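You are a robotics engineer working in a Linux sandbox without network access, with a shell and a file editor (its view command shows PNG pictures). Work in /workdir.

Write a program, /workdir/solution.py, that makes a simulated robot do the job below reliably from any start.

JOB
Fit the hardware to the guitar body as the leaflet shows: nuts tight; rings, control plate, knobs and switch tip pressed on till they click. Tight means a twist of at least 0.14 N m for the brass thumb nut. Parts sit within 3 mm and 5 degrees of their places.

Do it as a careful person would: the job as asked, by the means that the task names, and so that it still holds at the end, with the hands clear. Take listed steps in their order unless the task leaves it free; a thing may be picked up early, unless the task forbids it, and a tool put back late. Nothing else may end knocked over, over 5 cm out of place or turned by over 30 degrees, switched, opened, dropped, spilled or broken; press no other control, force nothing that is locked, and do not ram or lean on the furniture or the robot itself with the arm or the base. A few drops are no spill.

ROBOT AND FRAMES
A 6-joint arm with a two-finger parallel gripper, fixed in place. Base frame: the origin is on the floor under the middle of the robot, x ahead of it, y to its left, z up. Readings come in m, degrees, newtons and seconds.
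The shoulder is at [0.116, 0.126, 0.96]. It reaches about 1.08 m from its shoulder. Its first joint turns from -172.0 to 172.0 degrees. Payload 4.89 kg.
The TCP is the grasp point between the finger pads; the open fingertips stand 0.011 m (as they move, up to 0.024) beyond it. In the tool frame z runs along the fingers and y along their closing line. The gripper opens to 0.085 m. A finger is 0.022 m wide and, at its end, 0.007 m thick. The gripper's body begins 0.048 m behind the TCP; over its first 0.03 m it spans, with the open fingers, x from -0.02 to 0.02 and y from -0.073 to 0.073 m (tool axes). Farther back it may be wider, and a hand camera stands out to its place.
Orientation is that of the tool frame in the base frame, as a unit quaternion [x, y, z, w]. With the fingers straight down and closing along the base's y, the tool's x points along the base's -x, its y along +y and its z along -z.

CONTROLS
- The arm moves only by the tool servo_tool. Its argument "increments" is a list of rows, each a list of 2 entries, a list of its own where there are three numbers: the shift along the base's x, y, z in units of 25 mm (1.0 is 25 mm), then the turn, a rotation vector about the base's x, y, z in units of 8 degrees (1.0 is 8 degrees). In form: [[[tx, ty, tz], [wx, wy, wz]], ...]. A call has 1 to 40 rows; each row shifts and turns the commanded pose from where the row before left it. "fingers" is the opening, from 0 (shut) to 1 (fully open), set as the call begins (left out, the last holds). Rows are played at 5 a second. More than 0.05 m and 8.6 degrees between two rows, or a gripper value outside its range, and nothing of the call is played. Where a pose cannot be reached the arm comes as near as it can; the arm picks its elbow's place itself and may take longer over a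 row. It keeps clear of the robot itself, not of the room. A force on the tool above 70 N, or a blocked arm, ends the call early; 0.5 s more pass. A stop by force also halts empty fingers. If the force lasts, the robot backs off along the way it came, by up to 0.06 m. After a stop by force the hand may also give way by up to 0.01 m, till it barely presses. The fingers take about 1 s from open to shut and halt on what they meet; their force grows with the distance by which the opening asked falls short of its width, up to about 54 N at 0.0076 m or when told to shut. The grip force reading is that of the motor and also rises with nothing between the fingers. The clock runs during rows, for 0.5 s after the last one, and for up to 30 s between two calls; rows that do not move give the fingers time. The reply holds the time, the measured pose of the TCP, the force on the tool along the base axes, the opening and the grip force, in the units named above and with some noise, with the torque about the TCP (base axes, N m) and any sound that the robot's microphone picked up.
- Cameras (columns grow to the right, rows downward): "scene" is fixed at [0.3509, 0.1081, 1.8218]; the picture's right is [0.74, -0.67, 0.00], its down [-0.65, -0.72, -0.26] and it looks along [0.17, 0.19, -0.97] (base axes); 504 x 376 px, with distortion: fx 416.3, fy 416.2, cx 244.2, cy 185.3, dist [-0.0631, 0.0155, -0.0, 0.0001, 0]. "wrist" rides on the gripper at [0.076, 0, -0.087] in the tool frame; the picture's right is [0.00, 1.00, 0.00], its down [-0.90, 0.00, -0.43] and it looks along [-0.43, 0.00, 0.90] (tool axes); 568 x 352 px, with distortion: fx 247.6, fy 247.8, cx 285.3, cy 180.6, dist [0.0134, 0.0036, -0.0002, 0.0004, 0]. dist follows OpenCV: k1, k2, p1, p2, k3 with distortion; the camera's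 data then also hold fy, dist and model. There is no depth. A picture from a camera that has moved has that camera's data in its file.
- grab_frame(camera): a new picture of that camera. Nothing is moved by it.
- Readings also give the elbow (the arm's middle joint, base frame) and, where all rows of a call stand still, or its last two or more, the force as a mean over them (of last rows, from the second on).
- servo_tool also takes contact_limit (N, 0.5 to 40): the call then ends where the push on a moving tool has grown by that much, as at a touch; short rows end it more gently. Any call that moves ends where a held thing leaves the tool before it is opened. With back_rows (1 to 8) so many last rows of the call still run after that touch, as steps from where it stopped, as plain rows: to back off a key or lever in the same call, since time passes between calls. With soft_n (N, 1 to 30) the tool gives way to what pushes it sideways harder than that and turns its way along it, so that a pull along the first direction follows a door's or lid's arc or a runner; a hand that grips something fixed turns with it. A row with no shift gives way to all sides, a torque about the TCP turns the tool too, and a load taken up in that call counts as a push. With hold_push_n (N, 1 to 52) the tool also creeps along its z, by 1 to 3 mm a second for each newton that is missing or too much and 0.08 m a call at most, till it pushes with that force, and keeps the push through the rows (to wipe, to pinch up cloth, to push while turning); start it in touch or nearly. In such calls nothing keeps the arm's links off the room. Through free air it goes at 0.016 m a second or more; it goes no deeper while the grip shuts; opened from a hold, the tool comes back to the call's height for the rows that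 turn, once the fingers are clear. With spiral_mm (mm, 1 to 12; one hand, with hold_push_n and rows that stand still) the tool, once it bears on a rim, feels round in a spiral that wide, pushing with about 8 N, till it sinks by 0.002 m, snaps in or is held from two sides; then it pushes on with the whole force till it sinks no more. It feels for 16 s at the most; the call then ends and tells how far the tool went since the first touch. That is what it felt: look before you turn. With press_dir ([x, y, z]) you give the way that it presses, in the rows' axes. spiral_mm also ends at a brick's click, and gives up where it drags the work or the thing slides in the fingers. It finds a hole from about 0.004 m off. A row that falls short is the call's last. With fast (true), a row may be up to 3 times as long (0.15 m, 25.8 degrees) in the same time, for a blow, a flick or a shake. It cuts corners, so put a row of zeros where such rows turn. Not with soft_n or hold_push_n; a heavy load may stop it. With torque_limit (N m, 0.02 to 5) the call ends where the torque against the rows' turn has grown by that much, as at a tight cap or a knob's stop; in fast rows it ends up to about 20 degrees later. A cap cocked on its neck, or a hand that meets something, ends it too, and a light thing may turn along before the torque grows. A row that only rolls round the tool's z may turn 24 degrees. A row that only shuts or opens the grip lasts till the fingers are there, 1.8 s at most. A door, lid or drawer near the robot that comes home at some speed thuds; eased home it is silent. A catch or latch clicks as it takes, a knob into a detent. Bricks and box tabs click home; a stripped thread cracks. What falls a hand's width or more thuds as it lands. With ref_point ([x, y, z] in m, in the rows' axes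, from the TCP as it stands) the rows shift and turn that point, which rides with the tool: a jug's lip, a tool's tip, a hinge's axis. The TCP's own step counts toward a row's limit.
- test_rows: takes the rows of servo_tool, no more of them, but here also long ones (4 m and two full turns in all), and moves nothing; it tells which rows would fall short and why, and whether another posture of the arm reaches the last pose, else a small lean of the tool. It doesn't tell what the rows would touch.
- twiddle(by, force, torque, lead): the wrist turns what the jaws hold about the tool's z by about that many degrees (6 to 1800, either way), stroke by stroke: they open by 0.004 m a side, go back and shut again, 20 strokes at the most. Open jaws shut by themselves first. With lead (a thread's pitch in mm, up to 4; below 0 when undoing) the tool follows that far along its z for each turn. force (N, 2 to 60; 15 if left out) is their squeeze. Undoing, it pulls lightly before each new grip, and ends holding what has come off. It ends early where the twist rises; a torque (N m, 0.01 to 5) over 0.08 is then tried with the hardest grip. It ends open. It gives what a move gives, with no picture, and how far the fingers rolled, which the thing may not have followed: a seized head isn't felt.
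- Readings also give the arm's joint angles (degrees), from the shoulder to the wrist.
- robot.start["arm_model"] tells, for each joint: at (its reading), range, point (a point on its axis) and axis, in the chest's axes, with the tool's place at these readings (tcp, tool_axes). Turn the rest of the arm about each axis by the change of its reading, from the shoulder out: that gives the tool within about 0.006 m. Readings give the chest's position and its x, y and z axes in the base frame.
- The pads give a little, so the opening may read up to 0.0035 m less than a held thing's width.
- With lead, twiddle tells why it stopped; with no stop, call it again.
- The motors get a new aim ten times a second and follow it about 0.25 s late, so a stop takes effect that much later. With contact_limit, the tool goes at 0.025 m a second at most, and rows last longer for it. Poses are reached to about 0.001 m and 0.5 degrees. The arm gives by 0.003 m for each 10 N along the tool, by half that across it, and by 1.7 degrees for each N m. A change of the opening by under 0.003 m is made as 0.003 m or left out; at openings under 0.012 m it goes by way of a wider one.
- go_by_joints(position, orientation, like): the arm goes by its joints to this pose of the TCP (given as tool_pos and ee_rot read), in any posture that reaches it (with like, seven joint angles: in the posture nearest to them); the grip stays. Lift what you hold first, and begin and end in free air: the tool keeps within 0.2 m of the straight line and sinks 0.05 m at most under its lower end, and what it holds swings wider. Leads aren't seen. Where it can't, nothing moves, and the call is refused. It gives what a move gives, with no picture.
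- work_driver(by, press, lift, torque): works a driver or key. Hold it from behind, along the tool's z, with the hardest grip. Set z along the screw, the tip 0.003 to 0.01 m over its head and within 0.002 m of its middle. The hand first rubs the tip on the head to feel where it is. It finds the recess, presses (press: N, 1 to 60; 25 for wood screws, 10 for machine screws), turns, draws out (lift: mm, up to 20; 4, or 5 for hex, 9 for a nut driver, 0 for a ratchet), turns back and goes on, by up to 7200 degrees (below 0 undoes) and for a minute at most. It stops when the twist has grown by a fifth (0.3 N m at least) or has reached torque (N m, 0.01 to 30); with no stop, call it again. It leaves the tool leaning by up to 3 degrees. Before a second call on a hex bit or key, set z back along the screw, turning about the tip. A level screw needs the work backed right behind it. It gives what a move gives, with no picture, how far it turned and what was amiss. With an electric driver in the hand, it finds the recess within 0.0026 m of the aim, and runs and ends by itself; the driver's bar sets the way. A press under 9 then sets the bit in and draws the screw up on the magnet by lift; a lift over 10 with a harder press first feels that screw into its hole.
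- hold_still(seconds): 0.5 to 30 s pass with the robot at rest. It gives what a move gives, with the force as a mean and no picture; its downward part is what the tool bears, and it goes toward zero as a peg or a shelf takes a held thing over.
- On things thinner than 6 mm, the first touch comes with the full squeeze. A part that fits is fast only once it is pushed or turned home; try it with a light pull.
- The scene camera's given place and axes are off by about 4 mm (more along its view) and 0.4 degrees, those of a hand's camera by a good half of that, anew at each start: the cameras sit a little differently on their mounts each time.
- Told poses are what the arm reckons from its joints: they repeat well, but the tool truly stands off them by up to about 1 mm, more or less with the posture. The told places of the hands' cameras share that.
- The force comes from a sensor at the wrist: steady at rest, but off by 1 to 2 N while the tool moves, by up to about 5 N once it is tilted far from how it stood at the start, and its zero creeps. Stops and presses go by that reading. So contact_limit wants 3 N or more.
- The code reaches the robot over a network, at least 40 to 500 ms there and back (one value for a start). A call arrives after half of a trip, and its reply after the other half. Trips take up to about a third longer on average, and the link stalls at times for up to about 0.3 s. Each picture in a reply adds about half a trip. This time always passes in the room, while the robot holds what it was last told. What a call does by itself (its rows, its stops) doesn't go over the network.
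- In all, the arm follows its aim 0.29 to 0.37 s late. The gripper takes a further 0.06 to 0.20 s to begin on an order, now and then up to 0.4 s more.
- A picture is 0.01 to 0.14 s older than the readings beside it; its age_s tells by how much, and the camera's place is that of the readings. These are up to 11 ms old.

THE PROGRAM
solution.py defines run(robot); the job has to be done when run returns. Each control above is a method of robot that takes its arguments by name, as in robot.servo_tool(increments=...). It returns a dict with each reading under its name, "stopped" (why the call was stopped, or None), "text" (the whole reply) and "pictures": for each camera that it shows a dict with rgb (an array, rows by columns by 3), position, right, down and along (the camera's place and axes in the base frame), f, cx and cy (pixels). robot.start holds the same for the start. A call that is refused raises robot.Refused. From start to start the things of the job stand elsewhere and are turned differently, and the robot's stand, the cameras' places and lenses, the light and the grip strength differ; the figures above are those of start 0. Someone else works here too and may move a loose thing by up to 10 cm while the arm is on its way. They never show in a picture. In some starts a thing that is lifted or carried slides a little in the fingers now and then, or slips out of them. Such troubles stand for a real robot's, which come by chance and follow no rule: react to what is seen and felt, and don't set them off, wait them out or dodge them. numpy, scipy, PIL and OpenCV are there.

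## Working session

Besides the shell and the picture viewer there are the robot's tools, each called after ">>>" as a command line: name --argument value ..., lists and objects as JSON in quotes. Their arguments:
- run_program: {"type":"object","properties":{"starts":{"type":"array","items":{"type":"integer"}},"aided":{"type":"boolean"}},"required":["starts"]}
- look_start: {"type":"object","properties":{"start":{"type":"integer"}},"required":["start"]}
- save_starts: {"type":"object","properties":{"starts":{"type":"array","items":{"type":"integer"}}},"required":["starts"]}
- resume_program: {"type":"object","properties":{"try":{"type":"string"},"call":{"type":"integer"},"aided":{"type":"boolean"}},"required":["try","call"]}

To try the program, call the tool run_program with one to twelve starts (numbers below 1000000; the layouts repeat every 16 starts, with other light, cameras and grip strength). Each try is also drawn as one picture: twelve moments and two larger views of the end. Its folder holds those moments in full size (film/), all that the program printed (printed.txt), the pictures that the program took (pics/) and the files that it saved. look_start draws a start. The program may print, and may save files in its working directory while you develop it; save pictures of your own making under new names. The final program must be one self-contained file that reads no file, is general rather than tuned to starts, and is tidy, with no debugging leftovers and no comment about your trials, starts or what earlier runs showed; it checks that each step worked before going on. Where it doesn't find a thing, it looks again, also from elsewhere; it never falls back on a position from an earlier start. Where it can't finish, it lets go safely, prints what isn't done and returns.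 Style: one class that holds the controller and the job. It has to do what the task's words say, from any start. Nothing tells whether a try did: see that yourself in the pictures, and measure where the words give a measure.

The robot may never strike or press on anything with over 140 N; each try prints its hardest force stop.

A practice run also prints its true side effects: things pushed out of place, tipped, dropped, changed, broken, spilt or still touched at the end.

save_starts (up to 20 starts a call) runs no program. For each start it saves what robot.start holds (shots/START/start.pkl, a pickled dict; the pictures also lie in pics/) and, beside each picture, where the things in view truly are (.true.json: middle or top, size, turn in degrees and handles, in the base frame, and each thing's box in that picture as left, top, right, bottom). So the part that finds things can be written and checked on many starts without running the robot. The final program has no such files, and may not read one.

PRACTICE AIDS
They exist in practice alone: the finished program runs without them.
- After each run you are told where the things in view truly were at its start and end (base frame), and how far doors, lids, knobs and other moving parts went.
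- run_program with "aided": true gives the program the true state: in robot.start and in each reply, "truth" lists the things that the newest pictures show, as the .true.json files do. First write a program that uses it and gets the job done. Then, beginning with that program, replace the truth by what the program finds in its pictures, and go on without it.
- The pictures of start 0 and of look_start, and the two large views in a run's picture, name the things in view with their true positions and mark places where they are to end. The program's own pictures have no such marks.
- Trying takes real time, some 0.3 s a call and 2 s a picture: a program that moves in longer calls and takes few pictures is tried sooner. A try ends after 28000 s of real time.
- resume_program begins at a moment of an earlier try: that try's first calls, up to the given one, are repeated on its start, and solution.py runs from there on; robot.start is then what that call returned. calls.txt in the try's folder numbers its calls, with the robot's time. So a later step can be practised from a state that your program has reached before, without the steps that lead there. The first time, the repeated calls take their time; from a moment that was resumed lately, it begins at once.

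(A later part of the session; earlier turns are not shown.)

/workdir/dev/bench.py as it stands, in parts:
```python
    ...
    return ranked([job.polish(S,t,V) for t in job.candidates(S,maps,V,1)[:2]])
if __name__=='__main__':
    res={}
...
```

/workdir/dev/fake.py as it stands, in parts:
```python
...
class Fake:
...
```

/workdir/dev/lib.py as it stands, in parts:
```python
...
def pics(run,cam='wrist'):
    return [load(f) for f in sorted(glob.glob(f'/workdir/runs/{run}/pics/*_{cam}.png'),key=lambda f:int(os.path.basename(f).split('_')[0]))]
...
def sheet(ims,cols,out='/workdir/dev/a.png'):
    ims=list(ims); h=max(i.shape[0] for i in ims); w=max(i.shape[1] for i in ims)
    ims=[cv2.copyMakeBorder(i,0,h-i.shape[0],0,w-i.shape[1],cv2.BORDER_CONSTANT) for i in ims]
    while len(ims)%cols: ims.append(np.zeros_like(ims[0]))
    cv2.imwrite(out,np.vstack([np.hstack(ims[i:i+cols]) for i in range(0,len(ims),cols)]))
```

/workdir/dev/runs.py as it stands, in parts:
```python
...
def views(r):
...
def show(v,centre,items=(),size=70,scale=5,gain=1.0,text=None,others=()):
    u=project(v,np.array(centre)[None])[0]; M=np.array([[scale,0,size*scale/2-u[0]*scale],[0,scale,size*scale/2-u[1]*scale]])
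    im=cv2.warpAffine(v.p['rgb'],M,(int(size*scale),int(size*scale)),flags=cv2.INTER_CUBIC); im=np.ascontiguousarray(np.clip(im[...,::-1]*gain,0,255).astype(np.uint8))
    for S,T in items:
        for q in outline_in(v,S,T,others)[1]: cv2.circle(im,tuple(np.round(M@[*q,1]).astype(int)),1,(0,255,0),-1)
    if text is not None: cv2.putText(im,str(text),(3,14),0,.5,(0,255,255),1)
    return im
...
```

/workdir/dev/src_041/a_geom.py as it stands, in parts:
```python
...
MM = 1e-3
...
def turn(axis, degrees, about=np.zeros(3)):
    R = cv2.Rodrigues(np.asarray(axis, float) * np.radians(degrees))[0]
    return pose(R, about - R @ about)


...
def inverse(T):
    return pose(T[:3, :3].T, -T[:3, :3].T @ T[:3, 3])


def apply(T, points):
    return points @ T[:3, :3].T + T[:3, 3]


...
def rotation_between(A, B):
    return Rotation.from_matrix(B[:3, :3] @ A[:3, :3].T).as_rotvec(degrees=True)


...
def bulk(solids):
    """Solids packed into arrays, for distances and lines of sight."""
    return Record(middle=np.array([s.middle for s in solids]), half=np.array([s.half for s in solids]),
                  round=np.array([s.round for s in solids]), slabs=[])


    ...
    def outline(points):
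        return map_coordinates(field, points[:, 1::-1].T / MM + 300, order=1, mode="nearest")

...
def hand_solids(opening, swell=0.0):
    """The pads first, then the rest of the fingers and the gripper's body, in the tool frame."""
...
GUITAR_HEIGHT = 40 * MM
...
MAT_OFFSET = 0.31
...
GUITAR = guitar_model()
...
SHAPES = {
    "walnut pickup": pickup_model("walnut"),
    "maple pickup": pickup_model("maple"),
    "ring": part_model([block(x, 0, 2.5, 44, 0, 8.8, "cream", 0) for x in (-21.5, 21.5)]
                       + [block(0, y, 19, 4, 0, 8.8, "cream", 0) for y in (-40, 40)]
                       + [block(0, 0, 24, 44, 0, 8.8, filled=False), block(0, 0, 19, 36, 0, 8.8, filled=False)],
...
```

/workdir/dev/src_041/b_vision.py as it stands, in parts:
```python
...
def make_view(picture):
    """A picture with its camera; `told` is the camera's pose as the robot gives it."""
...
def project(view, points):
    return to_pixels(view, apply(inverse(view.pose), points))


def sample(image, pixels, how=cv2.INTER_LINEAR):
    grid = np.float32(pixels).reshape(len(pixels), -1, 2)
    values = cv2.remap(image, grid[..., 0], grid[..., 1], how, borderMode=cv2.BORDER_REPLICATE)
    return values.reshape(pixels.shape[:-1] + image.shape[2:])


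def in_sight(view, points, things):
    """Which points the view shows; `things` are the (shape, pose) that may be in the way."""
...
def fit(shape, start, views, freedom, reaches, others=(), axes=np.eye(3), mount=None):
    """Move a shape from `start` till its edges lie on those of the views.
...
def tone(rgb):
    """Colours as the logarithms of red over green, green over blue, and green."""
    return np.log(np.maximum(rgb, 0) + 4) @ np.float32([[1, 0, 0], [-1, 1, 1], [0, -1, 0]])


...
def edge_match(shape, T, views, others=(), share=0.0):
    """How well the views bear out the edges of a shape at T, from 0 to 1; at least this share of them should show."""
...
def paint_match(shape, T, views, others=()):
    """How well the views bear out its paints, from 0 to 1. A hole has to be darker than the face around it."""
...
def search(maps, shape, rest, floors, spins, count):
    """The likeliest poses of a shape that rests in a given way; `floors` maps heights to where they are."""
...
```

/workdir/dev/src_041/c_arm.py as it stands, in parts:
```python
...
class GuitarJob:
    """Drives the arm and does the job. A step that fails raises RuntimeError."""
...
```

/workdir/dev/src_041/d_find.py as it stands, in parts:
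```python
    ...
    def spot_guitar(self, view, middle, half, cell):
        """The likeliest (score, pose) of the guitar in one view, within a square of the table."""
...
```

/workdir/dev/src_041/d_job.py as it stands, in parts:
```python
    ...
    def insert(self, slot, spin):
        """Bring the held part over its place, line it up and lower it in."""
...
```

```bash
cd /workdir
ls runs/042_start200/pics | head -50; cat dev/grid.py; cat dev/lib.py | head -40; cat dev/fake.py
```

```text
000_scene.json
000_scene.png
000_wrist.json
000_wrist.png
004_wrist.json
004_wrist.png
007_wrist.json
007_wrist.png
010_wrist.json
010_wrist.png
012_wrist.json
012_wrist.png
015_wrist.json
015_wrist.png
017_wrist.json
017_wrist.png
031_wrist.json
031_wrist.png
034_wrist.json
034_wrist.png
037_wrist.json
037_wrist.png
039_wrist.json
039_wrist.png
042_wrist.json
042_wrist.png
044_wrist.json
044_wrist.png
import sys,cv2,numpy as np
out,cols,scale=sys.argv[1],int(sys.argv[2]),float(sys.argv[3])
ims=[cv2.imread(f) for f in sys.argv[4:]]
h,w=ims[0].shape[:2]
ims=[cv2.resize(i,(int(w*scale),int(h*scale)),interpolation=cv2.INTER_CUBIC if scale>1 else cv2.INTER_AREA) for i in ims]
for i,f in zip(ims,sys.argv[4:]): cv2.putText(i,f.split('/')[-1][:-4],(4,14),0,0.5,(0,255,255),1)
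while len(ims)%cols: ims.append(np.zeros_like(ims[0]))
cv2.imwrite(out,np.vstack([np.hstack(ims[i:i+cols]) for i in range(0,len(ims),cols)]))
import json,glob,cv2,numpy as np,os
def load(path):
    p=json.load(open(path[:-4]+'.json'))
    p={k:(np.array(v,float) if isinstance(v,list) else v) for k,v in p.items()}
    p['rgb']=np.ascontiguousarray(cv2.imread(path)[...,::-1]); p['path']=path
    return p
def pics(run,cam='wrist'):
    return [load(f) for f in sorted(glob.glob(f'/workdir/runs/{run}/pics/*_{cam}.png'),key=lambda f:int(os.path.basename(f).split('_')[0]))]
def proj(p,P):
    P=np.asarray(P,float)-p['position']; z=P@p['along']
    x=P@p['right']/z;y=P@p['down']/z;r=x*x+y*y;k1,k2,p1,p2,k3=p['dist'];k=1+k1*r+k2*r*r
    return np.stack([p['f']*(x*k+2*p1*x*y+p2*(r+2*x*x))+p['cx'],p['fy']*(y*k+p1*(r+2*y*y)+2*p2*x*y)+p['cy']],-1)
def truth(s):
    return json.load(open(f'/workdir/shots/{s%16}/pics/000_scene.true.json'))['things']
def crop(p,P,w,h,scale,gain=1.0):
    u,v=proj(p,P)
    M=np.array([[scale,0,w*scale/2-u*scale],[0,scale,h*scale/2-v*scale]])
    im=cv2.warpAffine(p['rgb'],M,(int(w*scale),int(h*scale)),flags=cv2.INTER_CUBIC)
    return np.clip(im[...,::-1]*gain,0,255).astype(np.uint8)
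def sheet(ims,cols,out='/workdir/dev/a.png'):
    ims=list(ims); h=max(i.shape[0] for i in ims); w=max(i.shape[1] for i in ims)
    ims=[cv2.copyMakeBorder(i,0,h-i.shape[0],0,w-i.shape[1],cv2.BORDER_CONSTANT) for i in ims]
    while len(ims)%cols: ims.append(np.zeros_like(ims[0]))
    cv2.imwrite(out,np.vstack([np.hstack(ims[i:i+cols]) for i in range(0,len(ims),cols)]))
import pickle,sys,numpy as np
sys.path.insert(0,'/workdir')
class Fake:
    def __init__(s,n=15): s.start=pickle.load(open(f'/workdir/shots/{n}/start.pkl','rb'))
```

```bash
cd /workdir && python3 dev/grid.py dev/a.png 3 0.9 $(ls runs/042_start200/pics/*.png | head -9)
```

```text
(no output)
```

View /workdir/dev/a.png

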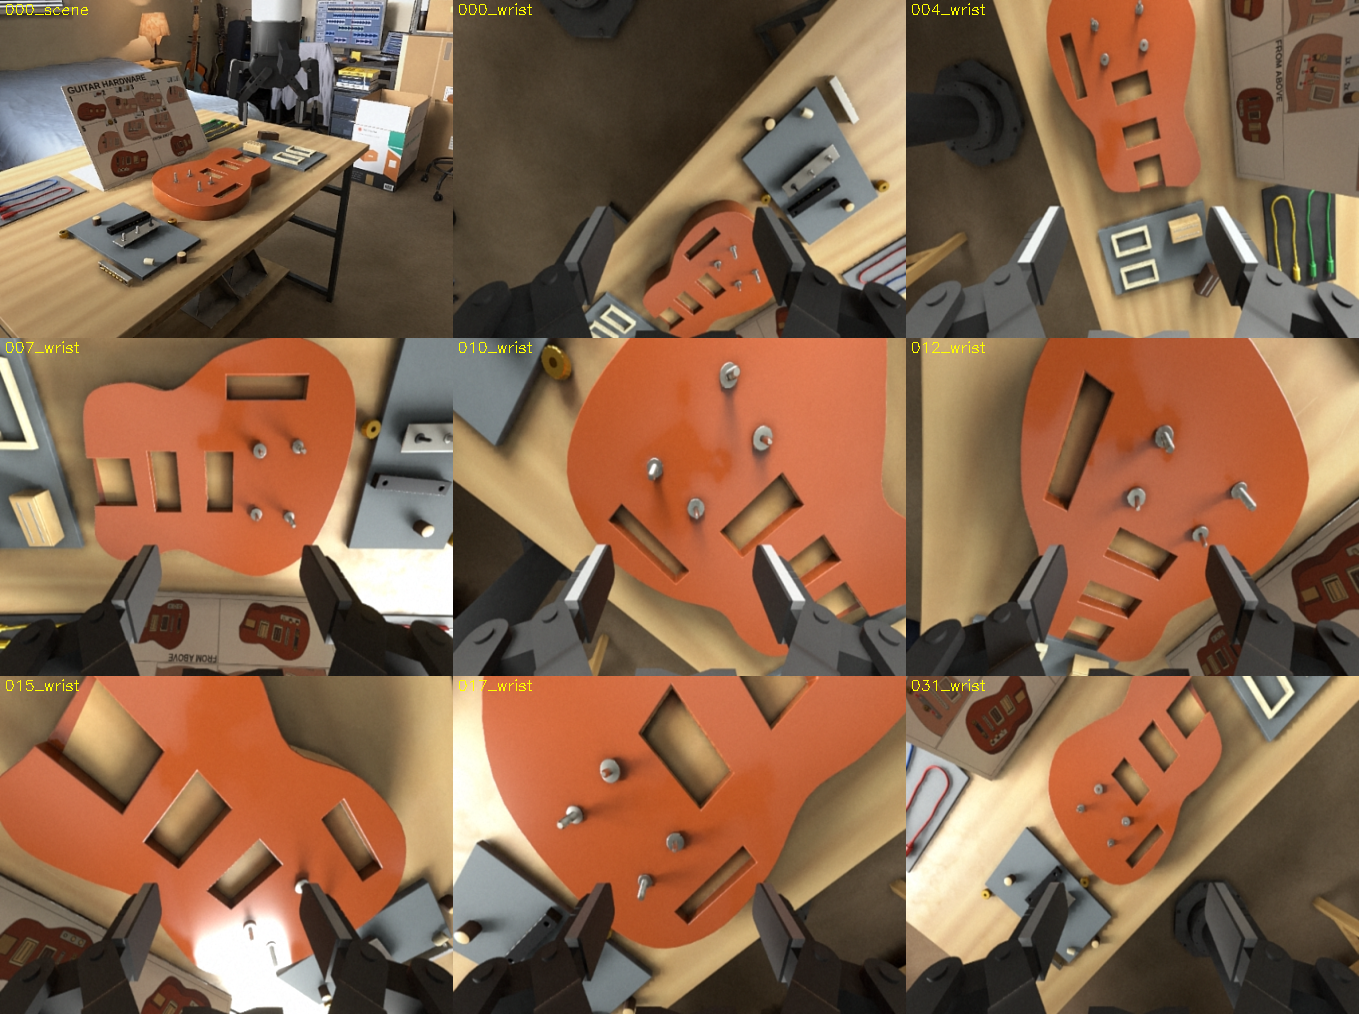

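```bash
cd /workdir && cat runs/042_start200/pics/007_wrist.json | cut -c1-600; echo; cat > dev/t11.py <<'E'
import sys; sys.path.insert(0,'/workdir/dev')
from runs import *
def calib(run, k=2):
    P=pics(run); job=GuitarJob(Fake())
    def mk(p):
        v=make_view(p); v.p=p; v.hand=[(bulk(hand_solids(.085)), v.told@inverse(job.camera))]; return v
    first=mk(P[k-1]); point=first.told[:3,3]+first.told[:3,2]*0.38
    val,G=job.spot_guitar(first,point,0.4,4*MM)
    vs=[mk(p) for p in P[k:k+5]]
    G=fit(GUITAR,G,vs,(10,10,8,.3,.3,3),(8,6,4,3,2,1.5,1.2,1.2),mount=job.mount)
    job.guitar=G; job.table=G[2,3]-GUITAR_HEIGHT
    return job,vs,val,first,mk
if __name__=="__main__":
  for run in sys.argv[1:]:
    job,vs,val,first,mk=calib(run); G=job.guitar
    grid = np.array(list(product(np.arange(-0.5, 0.5, 0.01), np.arange(-0.18, 0.17, 0.01), [-GUITAR_HEIGHT])))
    bare = (GUITAR.outline(grid) > 0.02) & ((abs(abs(grid[:, 0]) - MAT_OFFSET) > 0.11) | (abs(grid[:, 1]) > 0.16))
    points = apply(G, grid[bare])
    T=[tone(sample(v.image, project(v, points)))[in_sight(v, points, [(GUITAR, G)])] for v in vs]
    t=np.median(np.vstack(T),0)
    for v in vs: v.table=t
    pts=apply(G,GUITAR.faces[:,:3])
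    R=[tone(sample(v.image, project(v, pts)))[in_sight(v, pts, [])] for v in vs]
    print(run,'first %.2f'%val,first.table.round(2),'table',t.round(2),'edge %.2f paint %.2f'%(edge_match(GUITAR,G,vs),paint_match(GUITAR,G,vs)),'red',(np.median(np.vstack(R),0)-t).round(2))
    if len(sys.argv)<4:
      for a,b in zip(T,R): print('    ',np.median(a,0).round(2),np.median(b,0).round(2),len(a))
E
python3 dev/t11.py 042_start200 042_start201; python3 dev/t11.py 042_start202 042_start203 042_start204 042_start205 038_start19 038_start20 038_start22 038_start24 038_start26 038_start27 041_start43 041_start36
```

```text
{"position": [0.6429, 0.4412, 1.0376], "right": [-0.708, 0.7062, 0.0009], "down": [0.6392, 0.6403, 0.4258], "along": [0.3001, 0.302, -0.9049], "f": 247.6, "cx": 285.3, "cy": 180.6, "fy": 247.8, "dist": [0.0134, 0.0036, -0.0002, 0.0004, 0], "model": "radial", "age_s": 0.033}

042_start200 first 0.44 [0.18 0.36 4.97] table [0.19 0.36 4.94] edge 0.71 paint 0.44 red [ 0.47  0.12 -0.29]
     [0.19 0.34 4.96] [0.65 0.47 4.69] 184
     [0.19 0.37 5.02] [0.62 0.43 4.68] 165
     [0.18 0.35 4.83] [0.66 0.48 4.58] 222
     [0.19 0.35 4.93] [0.63 0.42 4.71] 133
     [0.19 0.37 4.96] [0.7  0.59 4.54] 163
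042_start201 first 0.49 [0.07 0.24 5.04] table [0.07 0.24 4.93] edge 0.74 paint 0.57 red [ 0.44  0.03 -0.51]
     [0.08 0.24 4.84] [0.53 0.3  4.35] 217
     [0.08 0.25 4.9 ] [0.47 0.21 4.41] 172
     [0.07 0.25 4.95] [0.48 0.23 4.49] 233
     [0.01 0.08 5.07] [0.5  0.27 4.44] 167
     [0.07 0.25 5.03] [0.58 0.4  4.39] 171
042_start202 first 0.49 [0.17 0.38 4.95] table [0.18 0.38 4.94] edge 0.73 paint 0.68 red [ 0.37 -0.05 -0.43]
042_start203 first 0.41 [0.29 0.41 4.91] table [0.3  0.41 4.87] edge 0.69 paint 0.61 red [ 0.4  -0.01 -0.43]
042_start204 first 0.56 [0.2  0.37 4.71] table [0.2  0.38 4.64] edge 0.72 paint 0.56 red [ 0.43  0.03 -0.37]
042_start205 first 0.51 [0.08 0.27 4.84] table [0.09 0.27 4.79] edge 0.73 paint 0.65 red [ 0.39 -0.04 -0.33]
038_start19 first 0.59 [0.06 0.22 4.8 ] table [0.07 0.22 4.84] edge 0.74 paint 0.67 red [ 0.33 -0.09 -0.41]
038_start20 first 0.64 [0.17 0.33 4.95] table [0.18 0.34 4.85] edge 0.74 paint 0.59 red [ 0.33 -0.08 -0.27]
038_start22 first 0.72 [0.15 0.33 4.95] table [0.16 0.33 4.89] edge 0.76 paint 0.64 red [ 0.36 -0.06 -0.44]
038_start24 first 0.58 [0.15 0.31 5.  ] table [0.16 0.31 4.92] edge 0.75 paint 0.59 red [ 0.41  0.01 -0.36]
038_start26 first 0.46 [0.14 0.33 4.9 ] table [0.14 0.33 4.83] edge 0.68 paint 0.56 red [ 0.31 -0.1  -0.39]
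038_start27 first 0.42 [0.17 0.34 4.86] table [0.18 0.35 4.85] edge 0.72 paint 0.55 red [ 0.46  0.05 -0.6 ]
041_start43 first 0.54 [0.26 0.4  5.04] table [0.27 0.41 4.91] edge 0.75 paint 0.51 red [ 0.44  0.08 -0.34]
041_start36 first 0.64 [0.19 0.31 4.97] table [0.2  0.3  4.91] edge 0.72 paint 0.67 red [ 0.4  -0.01 -0.32]
```

```bash
cd /workdir && sed -n 30,135p runs/042_start201/calls.txt | awk '{printf "%s:%s ", $1, substr($4,1,5)}'; echo; python3 dev/grid.py dev/a.png 4 0.62 $(ls runs/042_start201/pics/*wrist.png | sed -n 11,34p)
```

```text
30:grab_ 31:servo 32:grab_ 33:servo 34:grab_ 35:servo 36:grab_ 37:servo 38:grab_ 39:servo 40:grab_ 41:servo 42:grab_ 43:servo 44:grab_ 45:servo 46:grab_ 47:servo 48:grab_ 49:servo 50:grab_ 51:servo 52:grab_ 53:servo 54:grab_ 55:servo 56:grab_ 57:servo 58:grab_ 59:servo 60:grab_ 61:servo 62:grab_ 63:servo 64:grab_ 65:servo 66:grab_ 67:servo 68:grab_ 69:servo 70:grab_ 71:servo 72:grab_ 73:servo 74:grab_ 75:servo 76:grab_ 77:servo 78:grab_ 79:servo 80:grab_ 81:servo 82:grab_ 83:servo 84:servo 85:servo 86:grab_ 87:servo 88:grab_ 89:servo 90:grab_ 91:servo 92:grab_ 93:servo 94:grab_ 95:servo 96:grab_ 97:servo 98:grab_ 99:servo 100:grab_ 101:servo 102:grab_ 103:servo 104:grab_ 105:servo 106:grab_ 107:servo 108:grab_ 109:servo 110:grab_ 111:servo 112:grab_ 113:servo 114:grab_ 115:servo 116:grab_ 117:servo 118:grab_ 119:servo 120:servo 121:grab_ 122:servo 123:servo 124:servo 125:servo 126:servo 127:servo 128:servo 129:servo 130:grab_ 131:servo 132:grab_ 133:servo 134:servo 135:servo 
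```

View /workdir/dev/a.png

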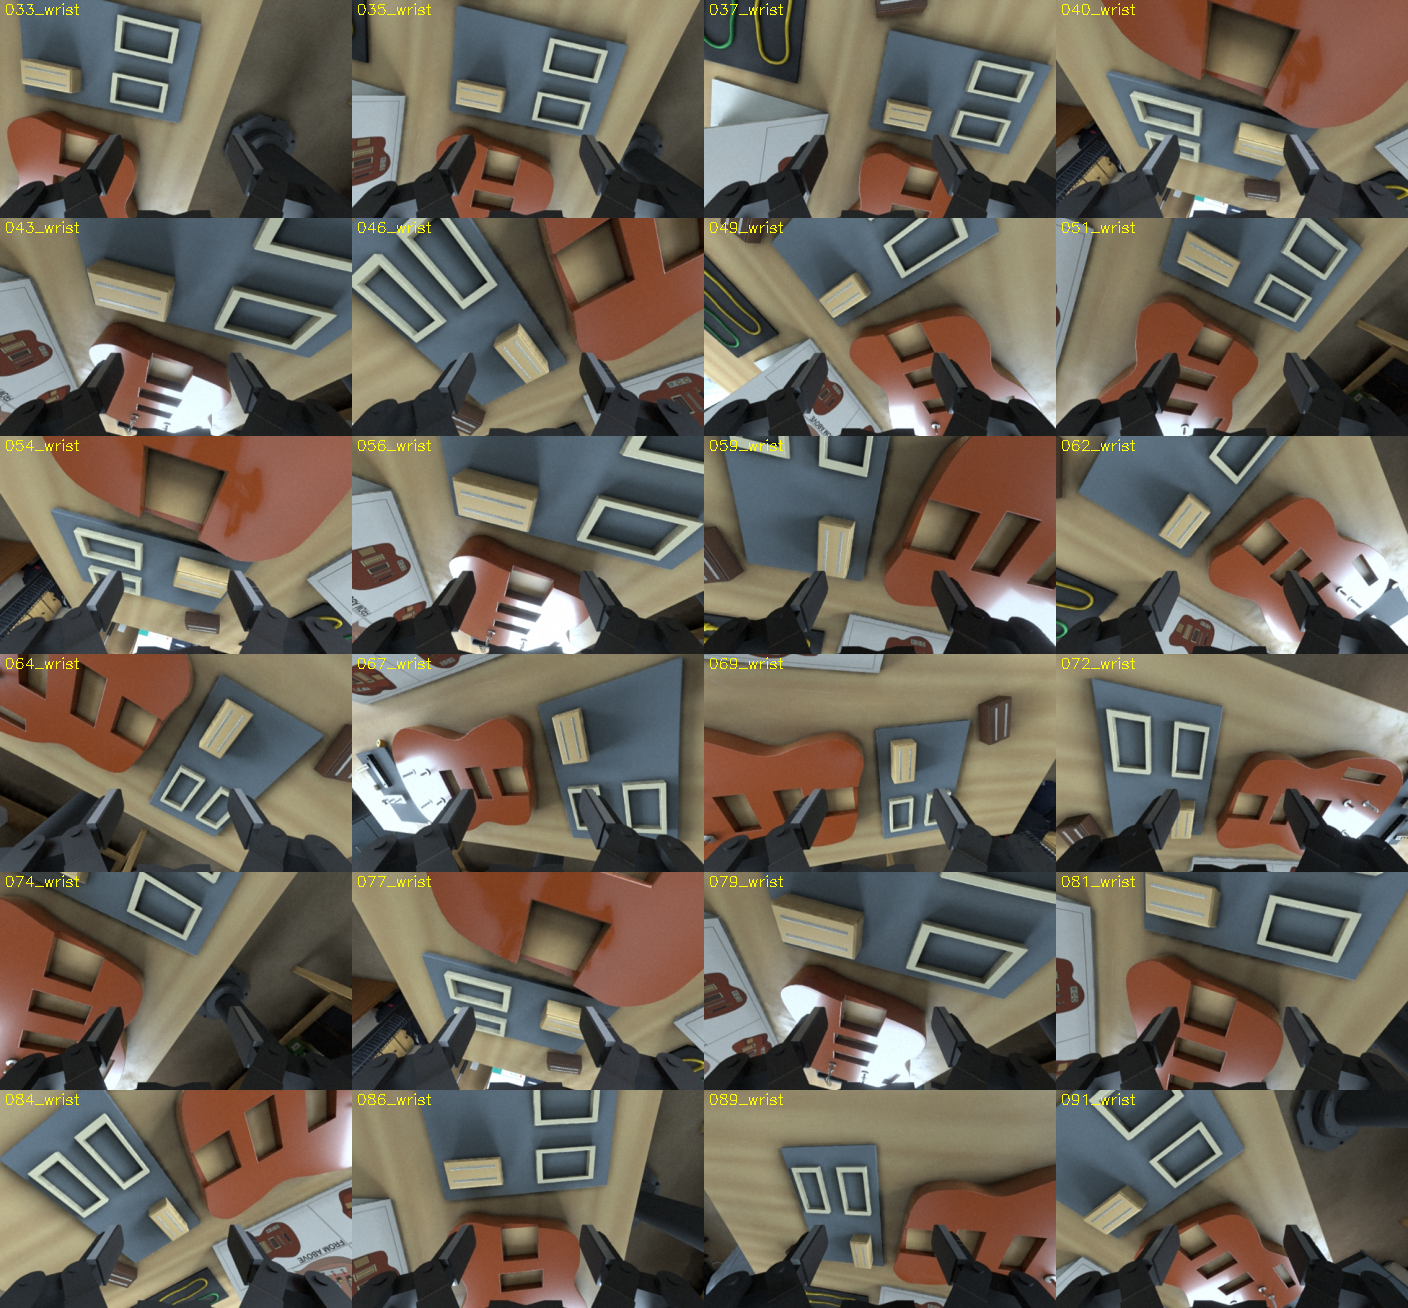

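>>> save_starts --starts '[300,301,302,303,304,305,306,307,308,309,310,311,312,313,314,315,316,317,318,319]'

```text
shots/300: start.pkl, pics/000_scene.true.json, pics/000_wrist.true.json
shots/301: start.pkl, pics/000_scene.true.json, pics/000_wrist.true.json
shots/302: start.pkl, pics/000_scene.true.json, pics/000_wrist.true.json
shots/303: start.pkl, pics/000_scene.true.json, pics/000_wrist.true.json
shots/304: start.pkl, pics/000_scene.true.json, pics/000_wrist.true.json
shots/305: start.pkl, pics/000_scene.true.json, pics/000_wrist.true.json
shots/306: start.pkl, pics/000_scene.true.json, pics/000_wrist.true.json
shots/307: start.pkl, pics/000_scene.true.json, pics/000_wrist.true.json
shots/308: start.pkl, pics/000_scene.true.json, pics/000_wrist.true.json
shots/309: start.pkl, pics/000_scene.true.json, pics/000_wrist.true.json
shots/310: start.pkl, pics/000_scene.true.json, pics/000_wrist.true.json
shots/311: start.pkl, pics/000_scene.true.json, pics/000_wrist.true.json
shots/312: start.pkl, pics/000_scene.true.json, pics/000_wrist.true.json
shots/313: start.pkl, pics/000_scene.true.json, pics/000_wrist.true.json
shots/314: start.pkl, pics/000_scene.true.json, pics/000_wrist.true.json
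shots/315: start.pkl, pics/000_scene.true.json, pics/000_wrist.true.json
shots/316: start.pkl, pics/000_scene.true.json, pics/000_wrist.true.json
shots/317: start.pkl, pics/000_scene.true.json, pics/000_wrist.true.json
shots/318: start.pkl, pics/000_scene.true.json, pics/000_wrist.true.json
shots/319: start.pkl, pics/000_scene.true.json, pics/000_wrist.true.json
```

```bash
cd /workdir && python3 dev/grid.py dev/a.png 5 0.5 $(for s in $(seq 300 319); do echo shots/$s/pics/000_wrist.png; done) && cp dev/a.png dev/b.png && python3 dev/grid.py dev/a.png 5 0.5 $(for s in $(seq 300 319); do echo shots/$s/pics/000_scene.png; done)
```

```text
(no output)
```

View /workdir/dev/b.png

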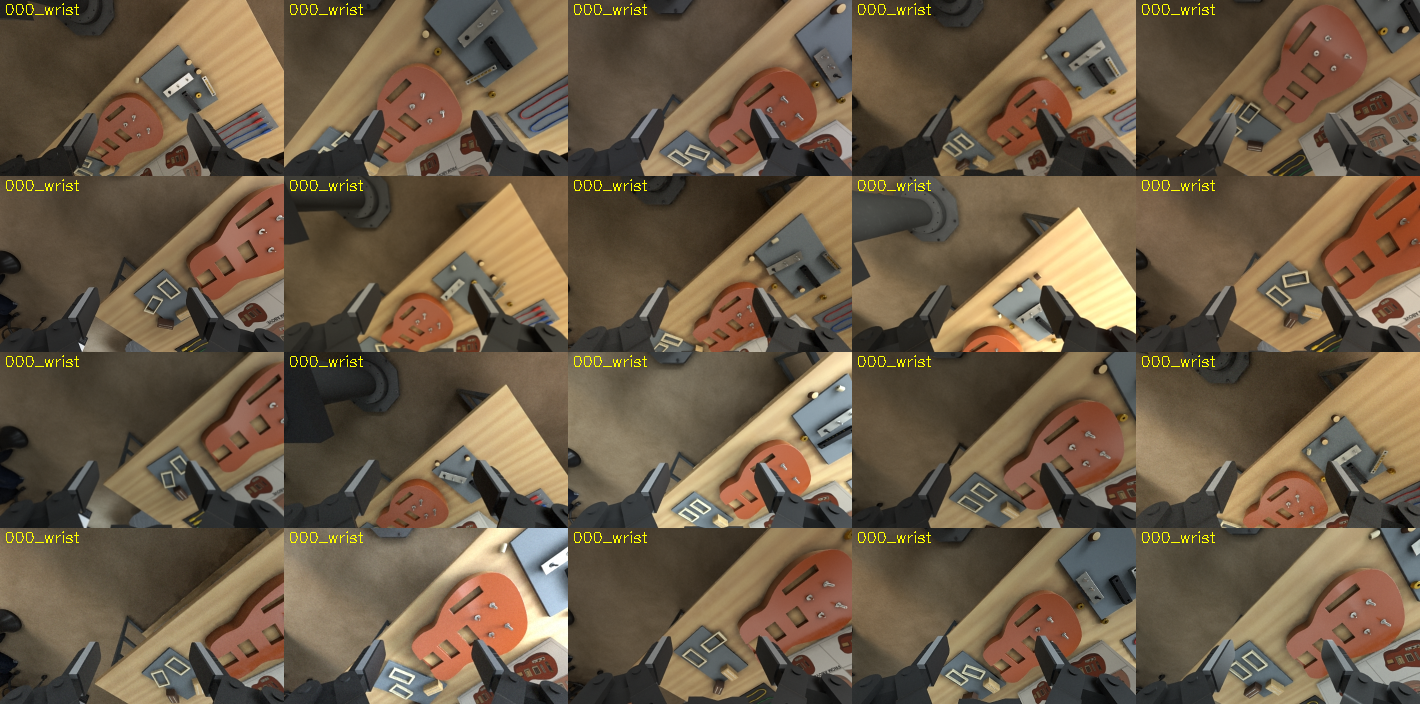

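```bash
cd /workdir && python3 - <<'E'
import re,glob,collections,numpy as np
D=collections.defaultdict(list)
for f in sorted(glob.glob('runs/03[3-8]*/log.txt')+glob.glob('runs/041*/log.txt')):
    run=f.split('/')[1].replace('_start','/'); name=None
    for l in open(f):
        m=re.search(r'==== fill (.*)',l)
        if m: name=m[1]
        c=l.split()[0][1:]
        m=re.search(r'inhand \[.*?\] \[.*?\] (\[.*?\]) w(\S+)',l)
        if m: D['inhand',name].append((max(eval(m[1])),run+':'+c+('F' if 'FAR' in l else '')))
        m=re.search(r'   guitar \[.*?\] (\[.*?\])',l)
        if m: D['guitar',''].append((eval(m[1])[0],run+':'+c))
        m=re.search(r'inspect (.*) (True|False) (\S+)',l)
        if m: D['inspect',m[1]].append((float(m[3]),run+':'+c+m[2][0]))
        m=re.search(r'close (.*?) (-?\d\.\d\d) ',l)
        if m: D['close',m[1]].append((float(m[2]),run+':'+c))
for k in sorted(D):
    v=sorted(x for x in D[k] if k[0]!='close' or x[0]>0.16); print(k,len(v),'med %.2f'%v[len(v)//2][0],' '.join('%.2f@%s'%x for x in v[:5]))
E
```

```text
Traceback (most recent call last):
  File "<stdin>", line 17, in <module>
TypeError: '<' not supported between instances of 'str' and 'NoneType'
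```

```bash
cd /workdir && cat > dev/margins.py <<'E'
import re,glob,collections,sys,numpy as np
D=collections.defaultdict(list)
for f in sorted(sum((glob.glob('runs/%s*/log.txt'%p) for p in sys.argv[1:]),[])):
    run=f.split('/')[1].replace('_start','/'); name=''
    for l in open(f):
        m=re.search(r'==== fill (.*)',l)
        if m: name=m[1]
        c=(l.split() or ['['])[0][1:]
        m=re.search(r'inhand \[.*?\] \[.*?\] (\[.*?\]) w(\S+)',l)
        if m: D['inhand',name].append((max(eval(m[1])),run+':'+c+('F' if 'FAR' in l else '')))
        m=re.search(r'   guitar \[.*?\] (\[.*?\])',l)
        if m: D['guitar',''].append((eval(m[1])[0],run+':'+c))
        m=re.search(r'inspect (.*) (True|False) (\S+)',l)
        if m: D['inspect',m[1]].append((float(m[3]),run+':'+c+m[2][0]))
        m=re.search(r'close (.*?) (-?\d\.\d\d) ',l)
        if m: D['close',m[1]].append((float(m[2]),run+':'+c))
for k in sorted(D):
    v=sorted(x for x in D[k] if k[0]!='close' or x[0]>0.16); print(' '.join(k),len(v),'med %.2f'%v[len(v)//2][0],' '.join('%.2f@%s'%x for x in v[:5]))
E
python3 dev/margins.py '03[3-8]' 041
```

```text
close bridge 23 med 0.61 0.35@038/27:221 0.38@038/27:225 0.53@041/43:255 0.55@037/9:242 0.55@041/36:218
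close control plate 12 med 0.73 0.49@038/27:341 0.63@041/43:463 0.68@038/22:357 0.68@038/26:373 0.70@038/24:386
close knob 25 med 0.68 0.41@038/20:505 0.48@041/43:571 0.48@041/43:633 0.49@041/36:687 0.49@041/43:656
close maple pickup 11 med 0.61 0.52@038/26:63 0.52@041/36:63 0.53@037/15:64 0.56@037/9:70 0.56@038/27:62
close nut 29 med 0.57 0.36@038/27:261 0.36@038/27:301 0.37@041/36:316 0.37@041/36:340 0.45@038/26:287
close ring 21 med 0.89 0.75@037/15:92 0.77@038/26:141 0.78@038/26:92 0.81@041/43:109 0.83@041/43:154
close switch tip 24 med 0.72 0.44@041/43:506 0.49@041/36:520 0.52@041/36:537 0.55@037/9:431 0.59@037/15:385
close tailpiece 11 med 0.69 0.46@038/27:183 0.55@038/26:186 0.64@041/43:195 0.67@037/15:193 0.69@038/19:185
close walnut pickup 11 med 0.65 0.58@038/26:34 0.59@038/24:51 0.60@038/27:34 0.61@038/20:34 0.65@038/19:34
guitar  419 med 0.68 0.39@041/43:89 0.44@038/26:551 0.46@038/20:363 0.46@038/26:499 0.47@038/26:497
inhand  28 med 0.69 0.68@034/15:46 0.68@034/15:96 0.69@034/15:107 0.69@034/15:123 0.69@034/15:131
inhand bridge 22 med 0.70 0.39@041/36:299 0.43@041/36:301 0.61@038/26:227 0.62@038/26:229 0.63@037/9:254
inhand control plate 21 med 0.68 0.60@038/20:348 0.60@038/26:383 0.61@038/26:385 0.65@038/20:350 0.65@038/27:351
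inhand knob 39 med 0.68 0.60@038/26:536 0.62@038/26:538 0.62@038/27:511 0.63@038/27:458 0.63@038/27:509
inhand maple pickup 21 med 0.70 0.32@038/27:73 0.32@038/27:75 0.34@041/43:77 0.35@041/43:79 0.44@041/43:89
inhand nut 46 med 0.67 0.48@038/26:300 0.55@038/26:321 0.57@038/27:312 0.58@038/27:314 0.59@038/26:341
inhand ring 40 med 0.80 0.69@038/26:102 0.71@038/26:104 0.71@038/26:152 0.73@038/26:154 0.74@038/27:148
inhand switch tip 30 med 0.48 0.35@038/26:456 0.37@038/26:454 0.42@038/27:418 0.42@041/36:591 0.43@037/15:440
inhand tailpiece 20 med 0.75 0.62@038/26:196 0.63@038/26:198 0.71@038/20:186 0.71@041/43:209 0.72@038/20:188
inhand walnut pickup 20 med 0.76 0.70@038/22:46 0.73@037/15:44 0.73@037/15:46 0.73@038/19:44 0.73@038/24:63
inspect bridge 22 med 0.61 0.02@041/36:237F 0.03@041/43:245F 0.04@041/36:241F 0.04@041/43:249F 0.45@038/27:548T
inspect control plate 18 med 0.69 0.48@038/27:548T 0.53@037/15:560T 0.57@038/26:570T 0.59@038/20:549T 0.60@038/27:366T
inspect knob 35 med 0.67 0.50@041/43:618T 0.51@038/24:570T 0.53@038/27:548T 0.57@037/15:560T 0.57@037/9:651T
inspect maple pickup 18 med 0.57 0.45@037/15:560T 0.46@038/27:548T 0.48@038/26:570T 0.49@037/15:88T 0.50@041/36:91T
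inspect nut 56 med 0.57 0.32@038/27:548T 0.36@037/15:560T 0.37@037/9:651T 0.38@038/24:570T 0.40@038/20:549T
inspect ring 36 med 0.87 0.68@037/15:560T 0.72@041/43:138T 0.76@038/26:570T 0.76@038/27:548T 0.77@038/26:168T
inspect switch tip 18 med 0.55 0.35@041/43:556T 0.41@037/15:560T 0.47@037/9:651T 0.48@037/15:455T 0.49@038/26:570T
inspect tailpiece 18 med 0.55 0.36@038/27:548T 0.41@037/15:560T 0.42@038/20:549T 0.43@038/26:570T 0.48@038/22:548T
inspect walnut pickup 18 med 0.64 0.53@038/26:59T 0.54@037/15:60T 0.54@038/20:62T 0.55@038/20:549T 0.55@038/26:570T
```

```bash
cd /workdir && cat > dev/t12.py <<'E'
import sys; sys.path.insert(0,'/workdir/dev')
from runs import *
ims=[]
for r,c in [('038_start27',73),('038_start27',75),('041_start43',77),('041_start43',89),('038_start26',456),('041_start36',299)]:
    V=views(r); v=V[c]; n,T=v.e['held']; S=SHAPES[n]
    T=fit(S,T,[v],(0.8,0.7,0.8,1,1,1),(3,2,1.5,1.2))
    sz=200 if S.radius>0.02 else 80
    ims.append(show(v,apply(T,S.centre),[(S,T)],size=sz,scale=440/sz,text='%s %d %.2f'%(r,c,edge_match(S,T,[v]))))
sheet(ims,3)
E
python3 dev/t12.py; awk -F'[][ ]' '$2>=66 && $2<=100' runs/041_start43/log.txt | cut -c1-200
```

```text
[66 t174]    close maple pickup 0.62 [0.935, 0.3, 0.761] t0 2
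[66 t174] pick maple  [0.935, 0.3, 0.761] t0 c30 w70+12 tilt 8/0 tip [0.0, 0.0, 13.5] 
[71 t190]    lower [283.9, 65.5, 29.1] -> [283.8, 65.4, 0.7] free F [-0.2, 0.0, -0.3]
[75 t196]    picked w70.7 edges [0.67, 0.69] moved [-0.6, -0.1, -0.0] off [0.4, 0.0, -0.3, 0.0, -0.1, 0.0]
[75 t196] insert maple pickup
[77 t201]    inhand [-0.1, 0.1, -0.0] [0.1, 0.2, -0.1] [0.31, 0.33, 0.31, 0.14, 0.17, 0.31, 0.34, 0.29, 0.33, 0.19, 0.26] w70.7 d [0.9, -0.5, 0.0] 
[77 t201]    guitar [0.1, 0.1, -0.0, 0.0, -0.0, 0.1] [0.67]
[79 t203]    inhand [0.1, 0.1, 0.0] [0.1, 0.2, -0.1] [0.33, 0.35, 0.24, 0.25, 0.19, 0.33, 0.34, 0.31, 0.32, 0.23, 0.35] w70.7 d [0.8, -0.4, 0.2] 
[79 t203]    guitar [0.2, -0.0, 0.0, -0.0, -0.0, -0.0] [0.67]
[82 t209]    lower [0.1, 0.4, 2.6, -0.6, -0.2] -> [0.2, 0.6, -5.3, -0.4, 0.3] touch F [1.3, 0.8, -0.4]
[83 t226]    reply None {'the tool went since the first touch': [-0.0051, -0.0032, -0.0041]} tcp [61.9, -5.1, 18.1] w70.7 F [1.4, -0.4, 6.5]
[83 t226]    push {'hold_push_n': 12, 'spiral_mm': 2, 'press_dir': [0, 0, -1]} [-1.2, -3.8, -12.2, -0.2, -3.4] F [1.6, -0.9, 7.8]
[89 t233]    inhand [-0.4, -0.5, -0.1] [0.1, 4.1, -0.2] [0.4, 0.34, 0.21, 0.23, 0.23, 0.37, 0.44, 0.32, 0.41, 0.2, 0.31] w70.7 d [0.9, -0.6, 0.1] 
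[89 t233]    guitar [-1.1, -1.6, -0.0, 0.0, 0.0, -0.6] [0.39]
[94 t243]    lower [0.1, -0.9, 2.0, 0.2, 0.4] -> [0.5, -1.4, -9.9, -0.5, -0.3] touch F [-0.2, 0.0, -0.0]
[95 t260]    reply None {'the tool went since the first touch': [-0.0006, -0.0014, -0.0015]} tcp [62.5, -2.8, 18.4] w70.4 F [0.8, 0.1, 6.5]
[95 t260]    push {'hold_push_n': 12, 'spiral_mm': 2, 'press_dir': [0, 0, -1]} [0.9, -2.4, -11.7, 0.3, -1.7] F [0.2, -0.4, 8.0]
```

View /workdir/dev/a.png

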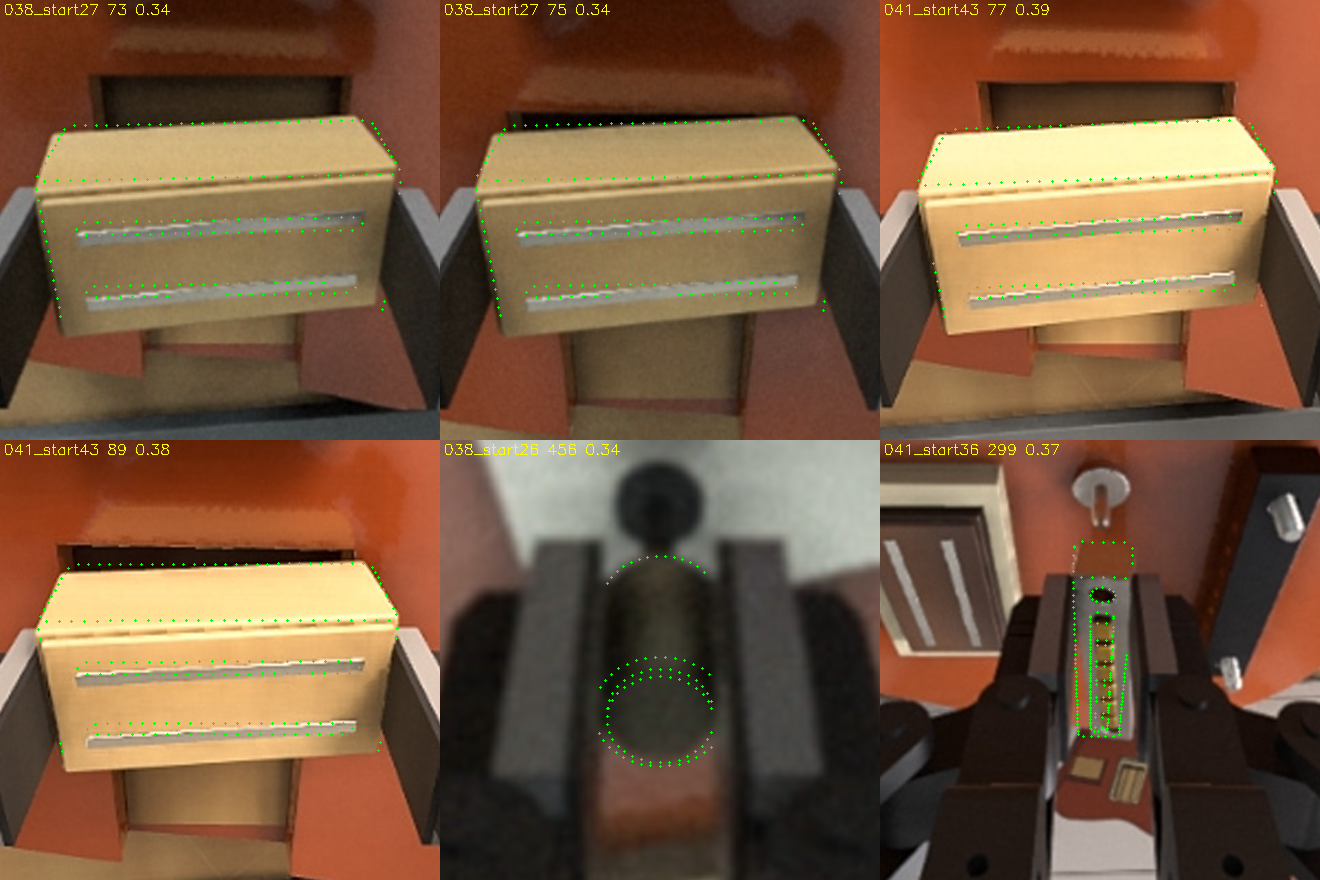

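```bash
cd /workdir
cat > dev/t12.py <<'E'
import sys; sys.path.insert(0,'/workdir/dev')
from runs import *
for r,c in [('038_start27',73),('038_start27',75),('041_start43',77),('041_start43',89),('038_start24',61),('038_start24',63),('038_start22',77),('041_start36',299)]:
    V=views(r); c=min(k for k in V.calls if k>=c and V.info[k]['held']); v=V[c]; n,T0=v.e['held']; S=SHAPES[n]; tool=v.e['tool']
    out=[]
    for ax,a in [(X,0),(X,-5),(X,5),(Z,-5),(Z,5)]:
        g=turn(tool[:3,:3]@ax,a,tool[:3,3])@T0
        T=fit(S,g,[v],(0.8,0.7,0.8,3,2,3),(4,3,2,1.5,1.2),axes=tool[:3,:3])
        out.append((round(edge_match(S,T,[v]),2),(rotation_between(T0,T)@tool[:3,:3]).round(1).tolist(),((apply(T,S.centre)-apply(T0,S.centre))@tool[:3,:3]*1e3).round(1).tolist()))
    print(r,c,n,'%.2f'%edge_match(S,T0,[v]),max(out),sorted(out)[-3])
E
python3 dev/t12.py
```

```text
038_start27 73 maple pickup 0.29 (np.float64(0.67), [7.0, 0.7, -0.3], [-0.2, -0.5, -0.0]) (np.float64(0.64), [4.5, 0.9, -2.0], [-0.2, -0.4, 0.0])
038_start27 75 maple pickup 0.31 (np.float64(0.67), [7.1, 1.0, -0.1], [-0.3, -0.4, -0.0]) (np.float64(0.64), [4.4, 1.2, -1.9], [-0.2, -0.2, -0.0])
041_start43 77 maple pickup 0.30 (np.float64(0.71), [8.0, 1.0, 0.3], [-0.3, -0.5, -0.3]) (np.float64(0.65), [4.0, 1.1, -2.3], [-0.3, -0.1, -0.3])
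041_start43 89 maple pickup 0.34 (np.float64(0.67), [4.2, 1.8, -0.0], [-0.6, -0.5, -1.0]) (np.float64(0.66), [2.8, 1.5, -1.2], [-0.6, -0.2, -1.0])
038_start24 61 walnut pickup 0.70 (np.float64(0.78), [0.4, -1.3, 0.2], [-0.4, -0.1, 0.3]) (np.float64(0.67), [3.0, -1.2, 1.6], [-0.4, -2.6, 0.2])
038_start24 63 walnut pickup 0.64 (np.float64(0.65), [0.1, -0.4, -0.4], [-0.1, 0.0, 0.1]) (np.float64(0.57), [-5.3, 0.2, -2.5], [-0.6, 2.5, -0.1])
038_start22 78 maple pickup 0.57 (np.float64(0.77), [-0.1, 0.1, 0.6], [-0.5, 0.1, 0.2]) (np.float64(0.76), [-0.6, 0.1, 0.3], [-0.5, 0.1, 0.2])
041_start36 299 bridge 0.29 (np.float64(0.61), [-6.9, -0.3, -0.1], [-0.4, 2.6, -0.3]) (np.float64(0.38), [-1.0, -0.2, 1.8], [-0.3, -0.1, -0.2])
```

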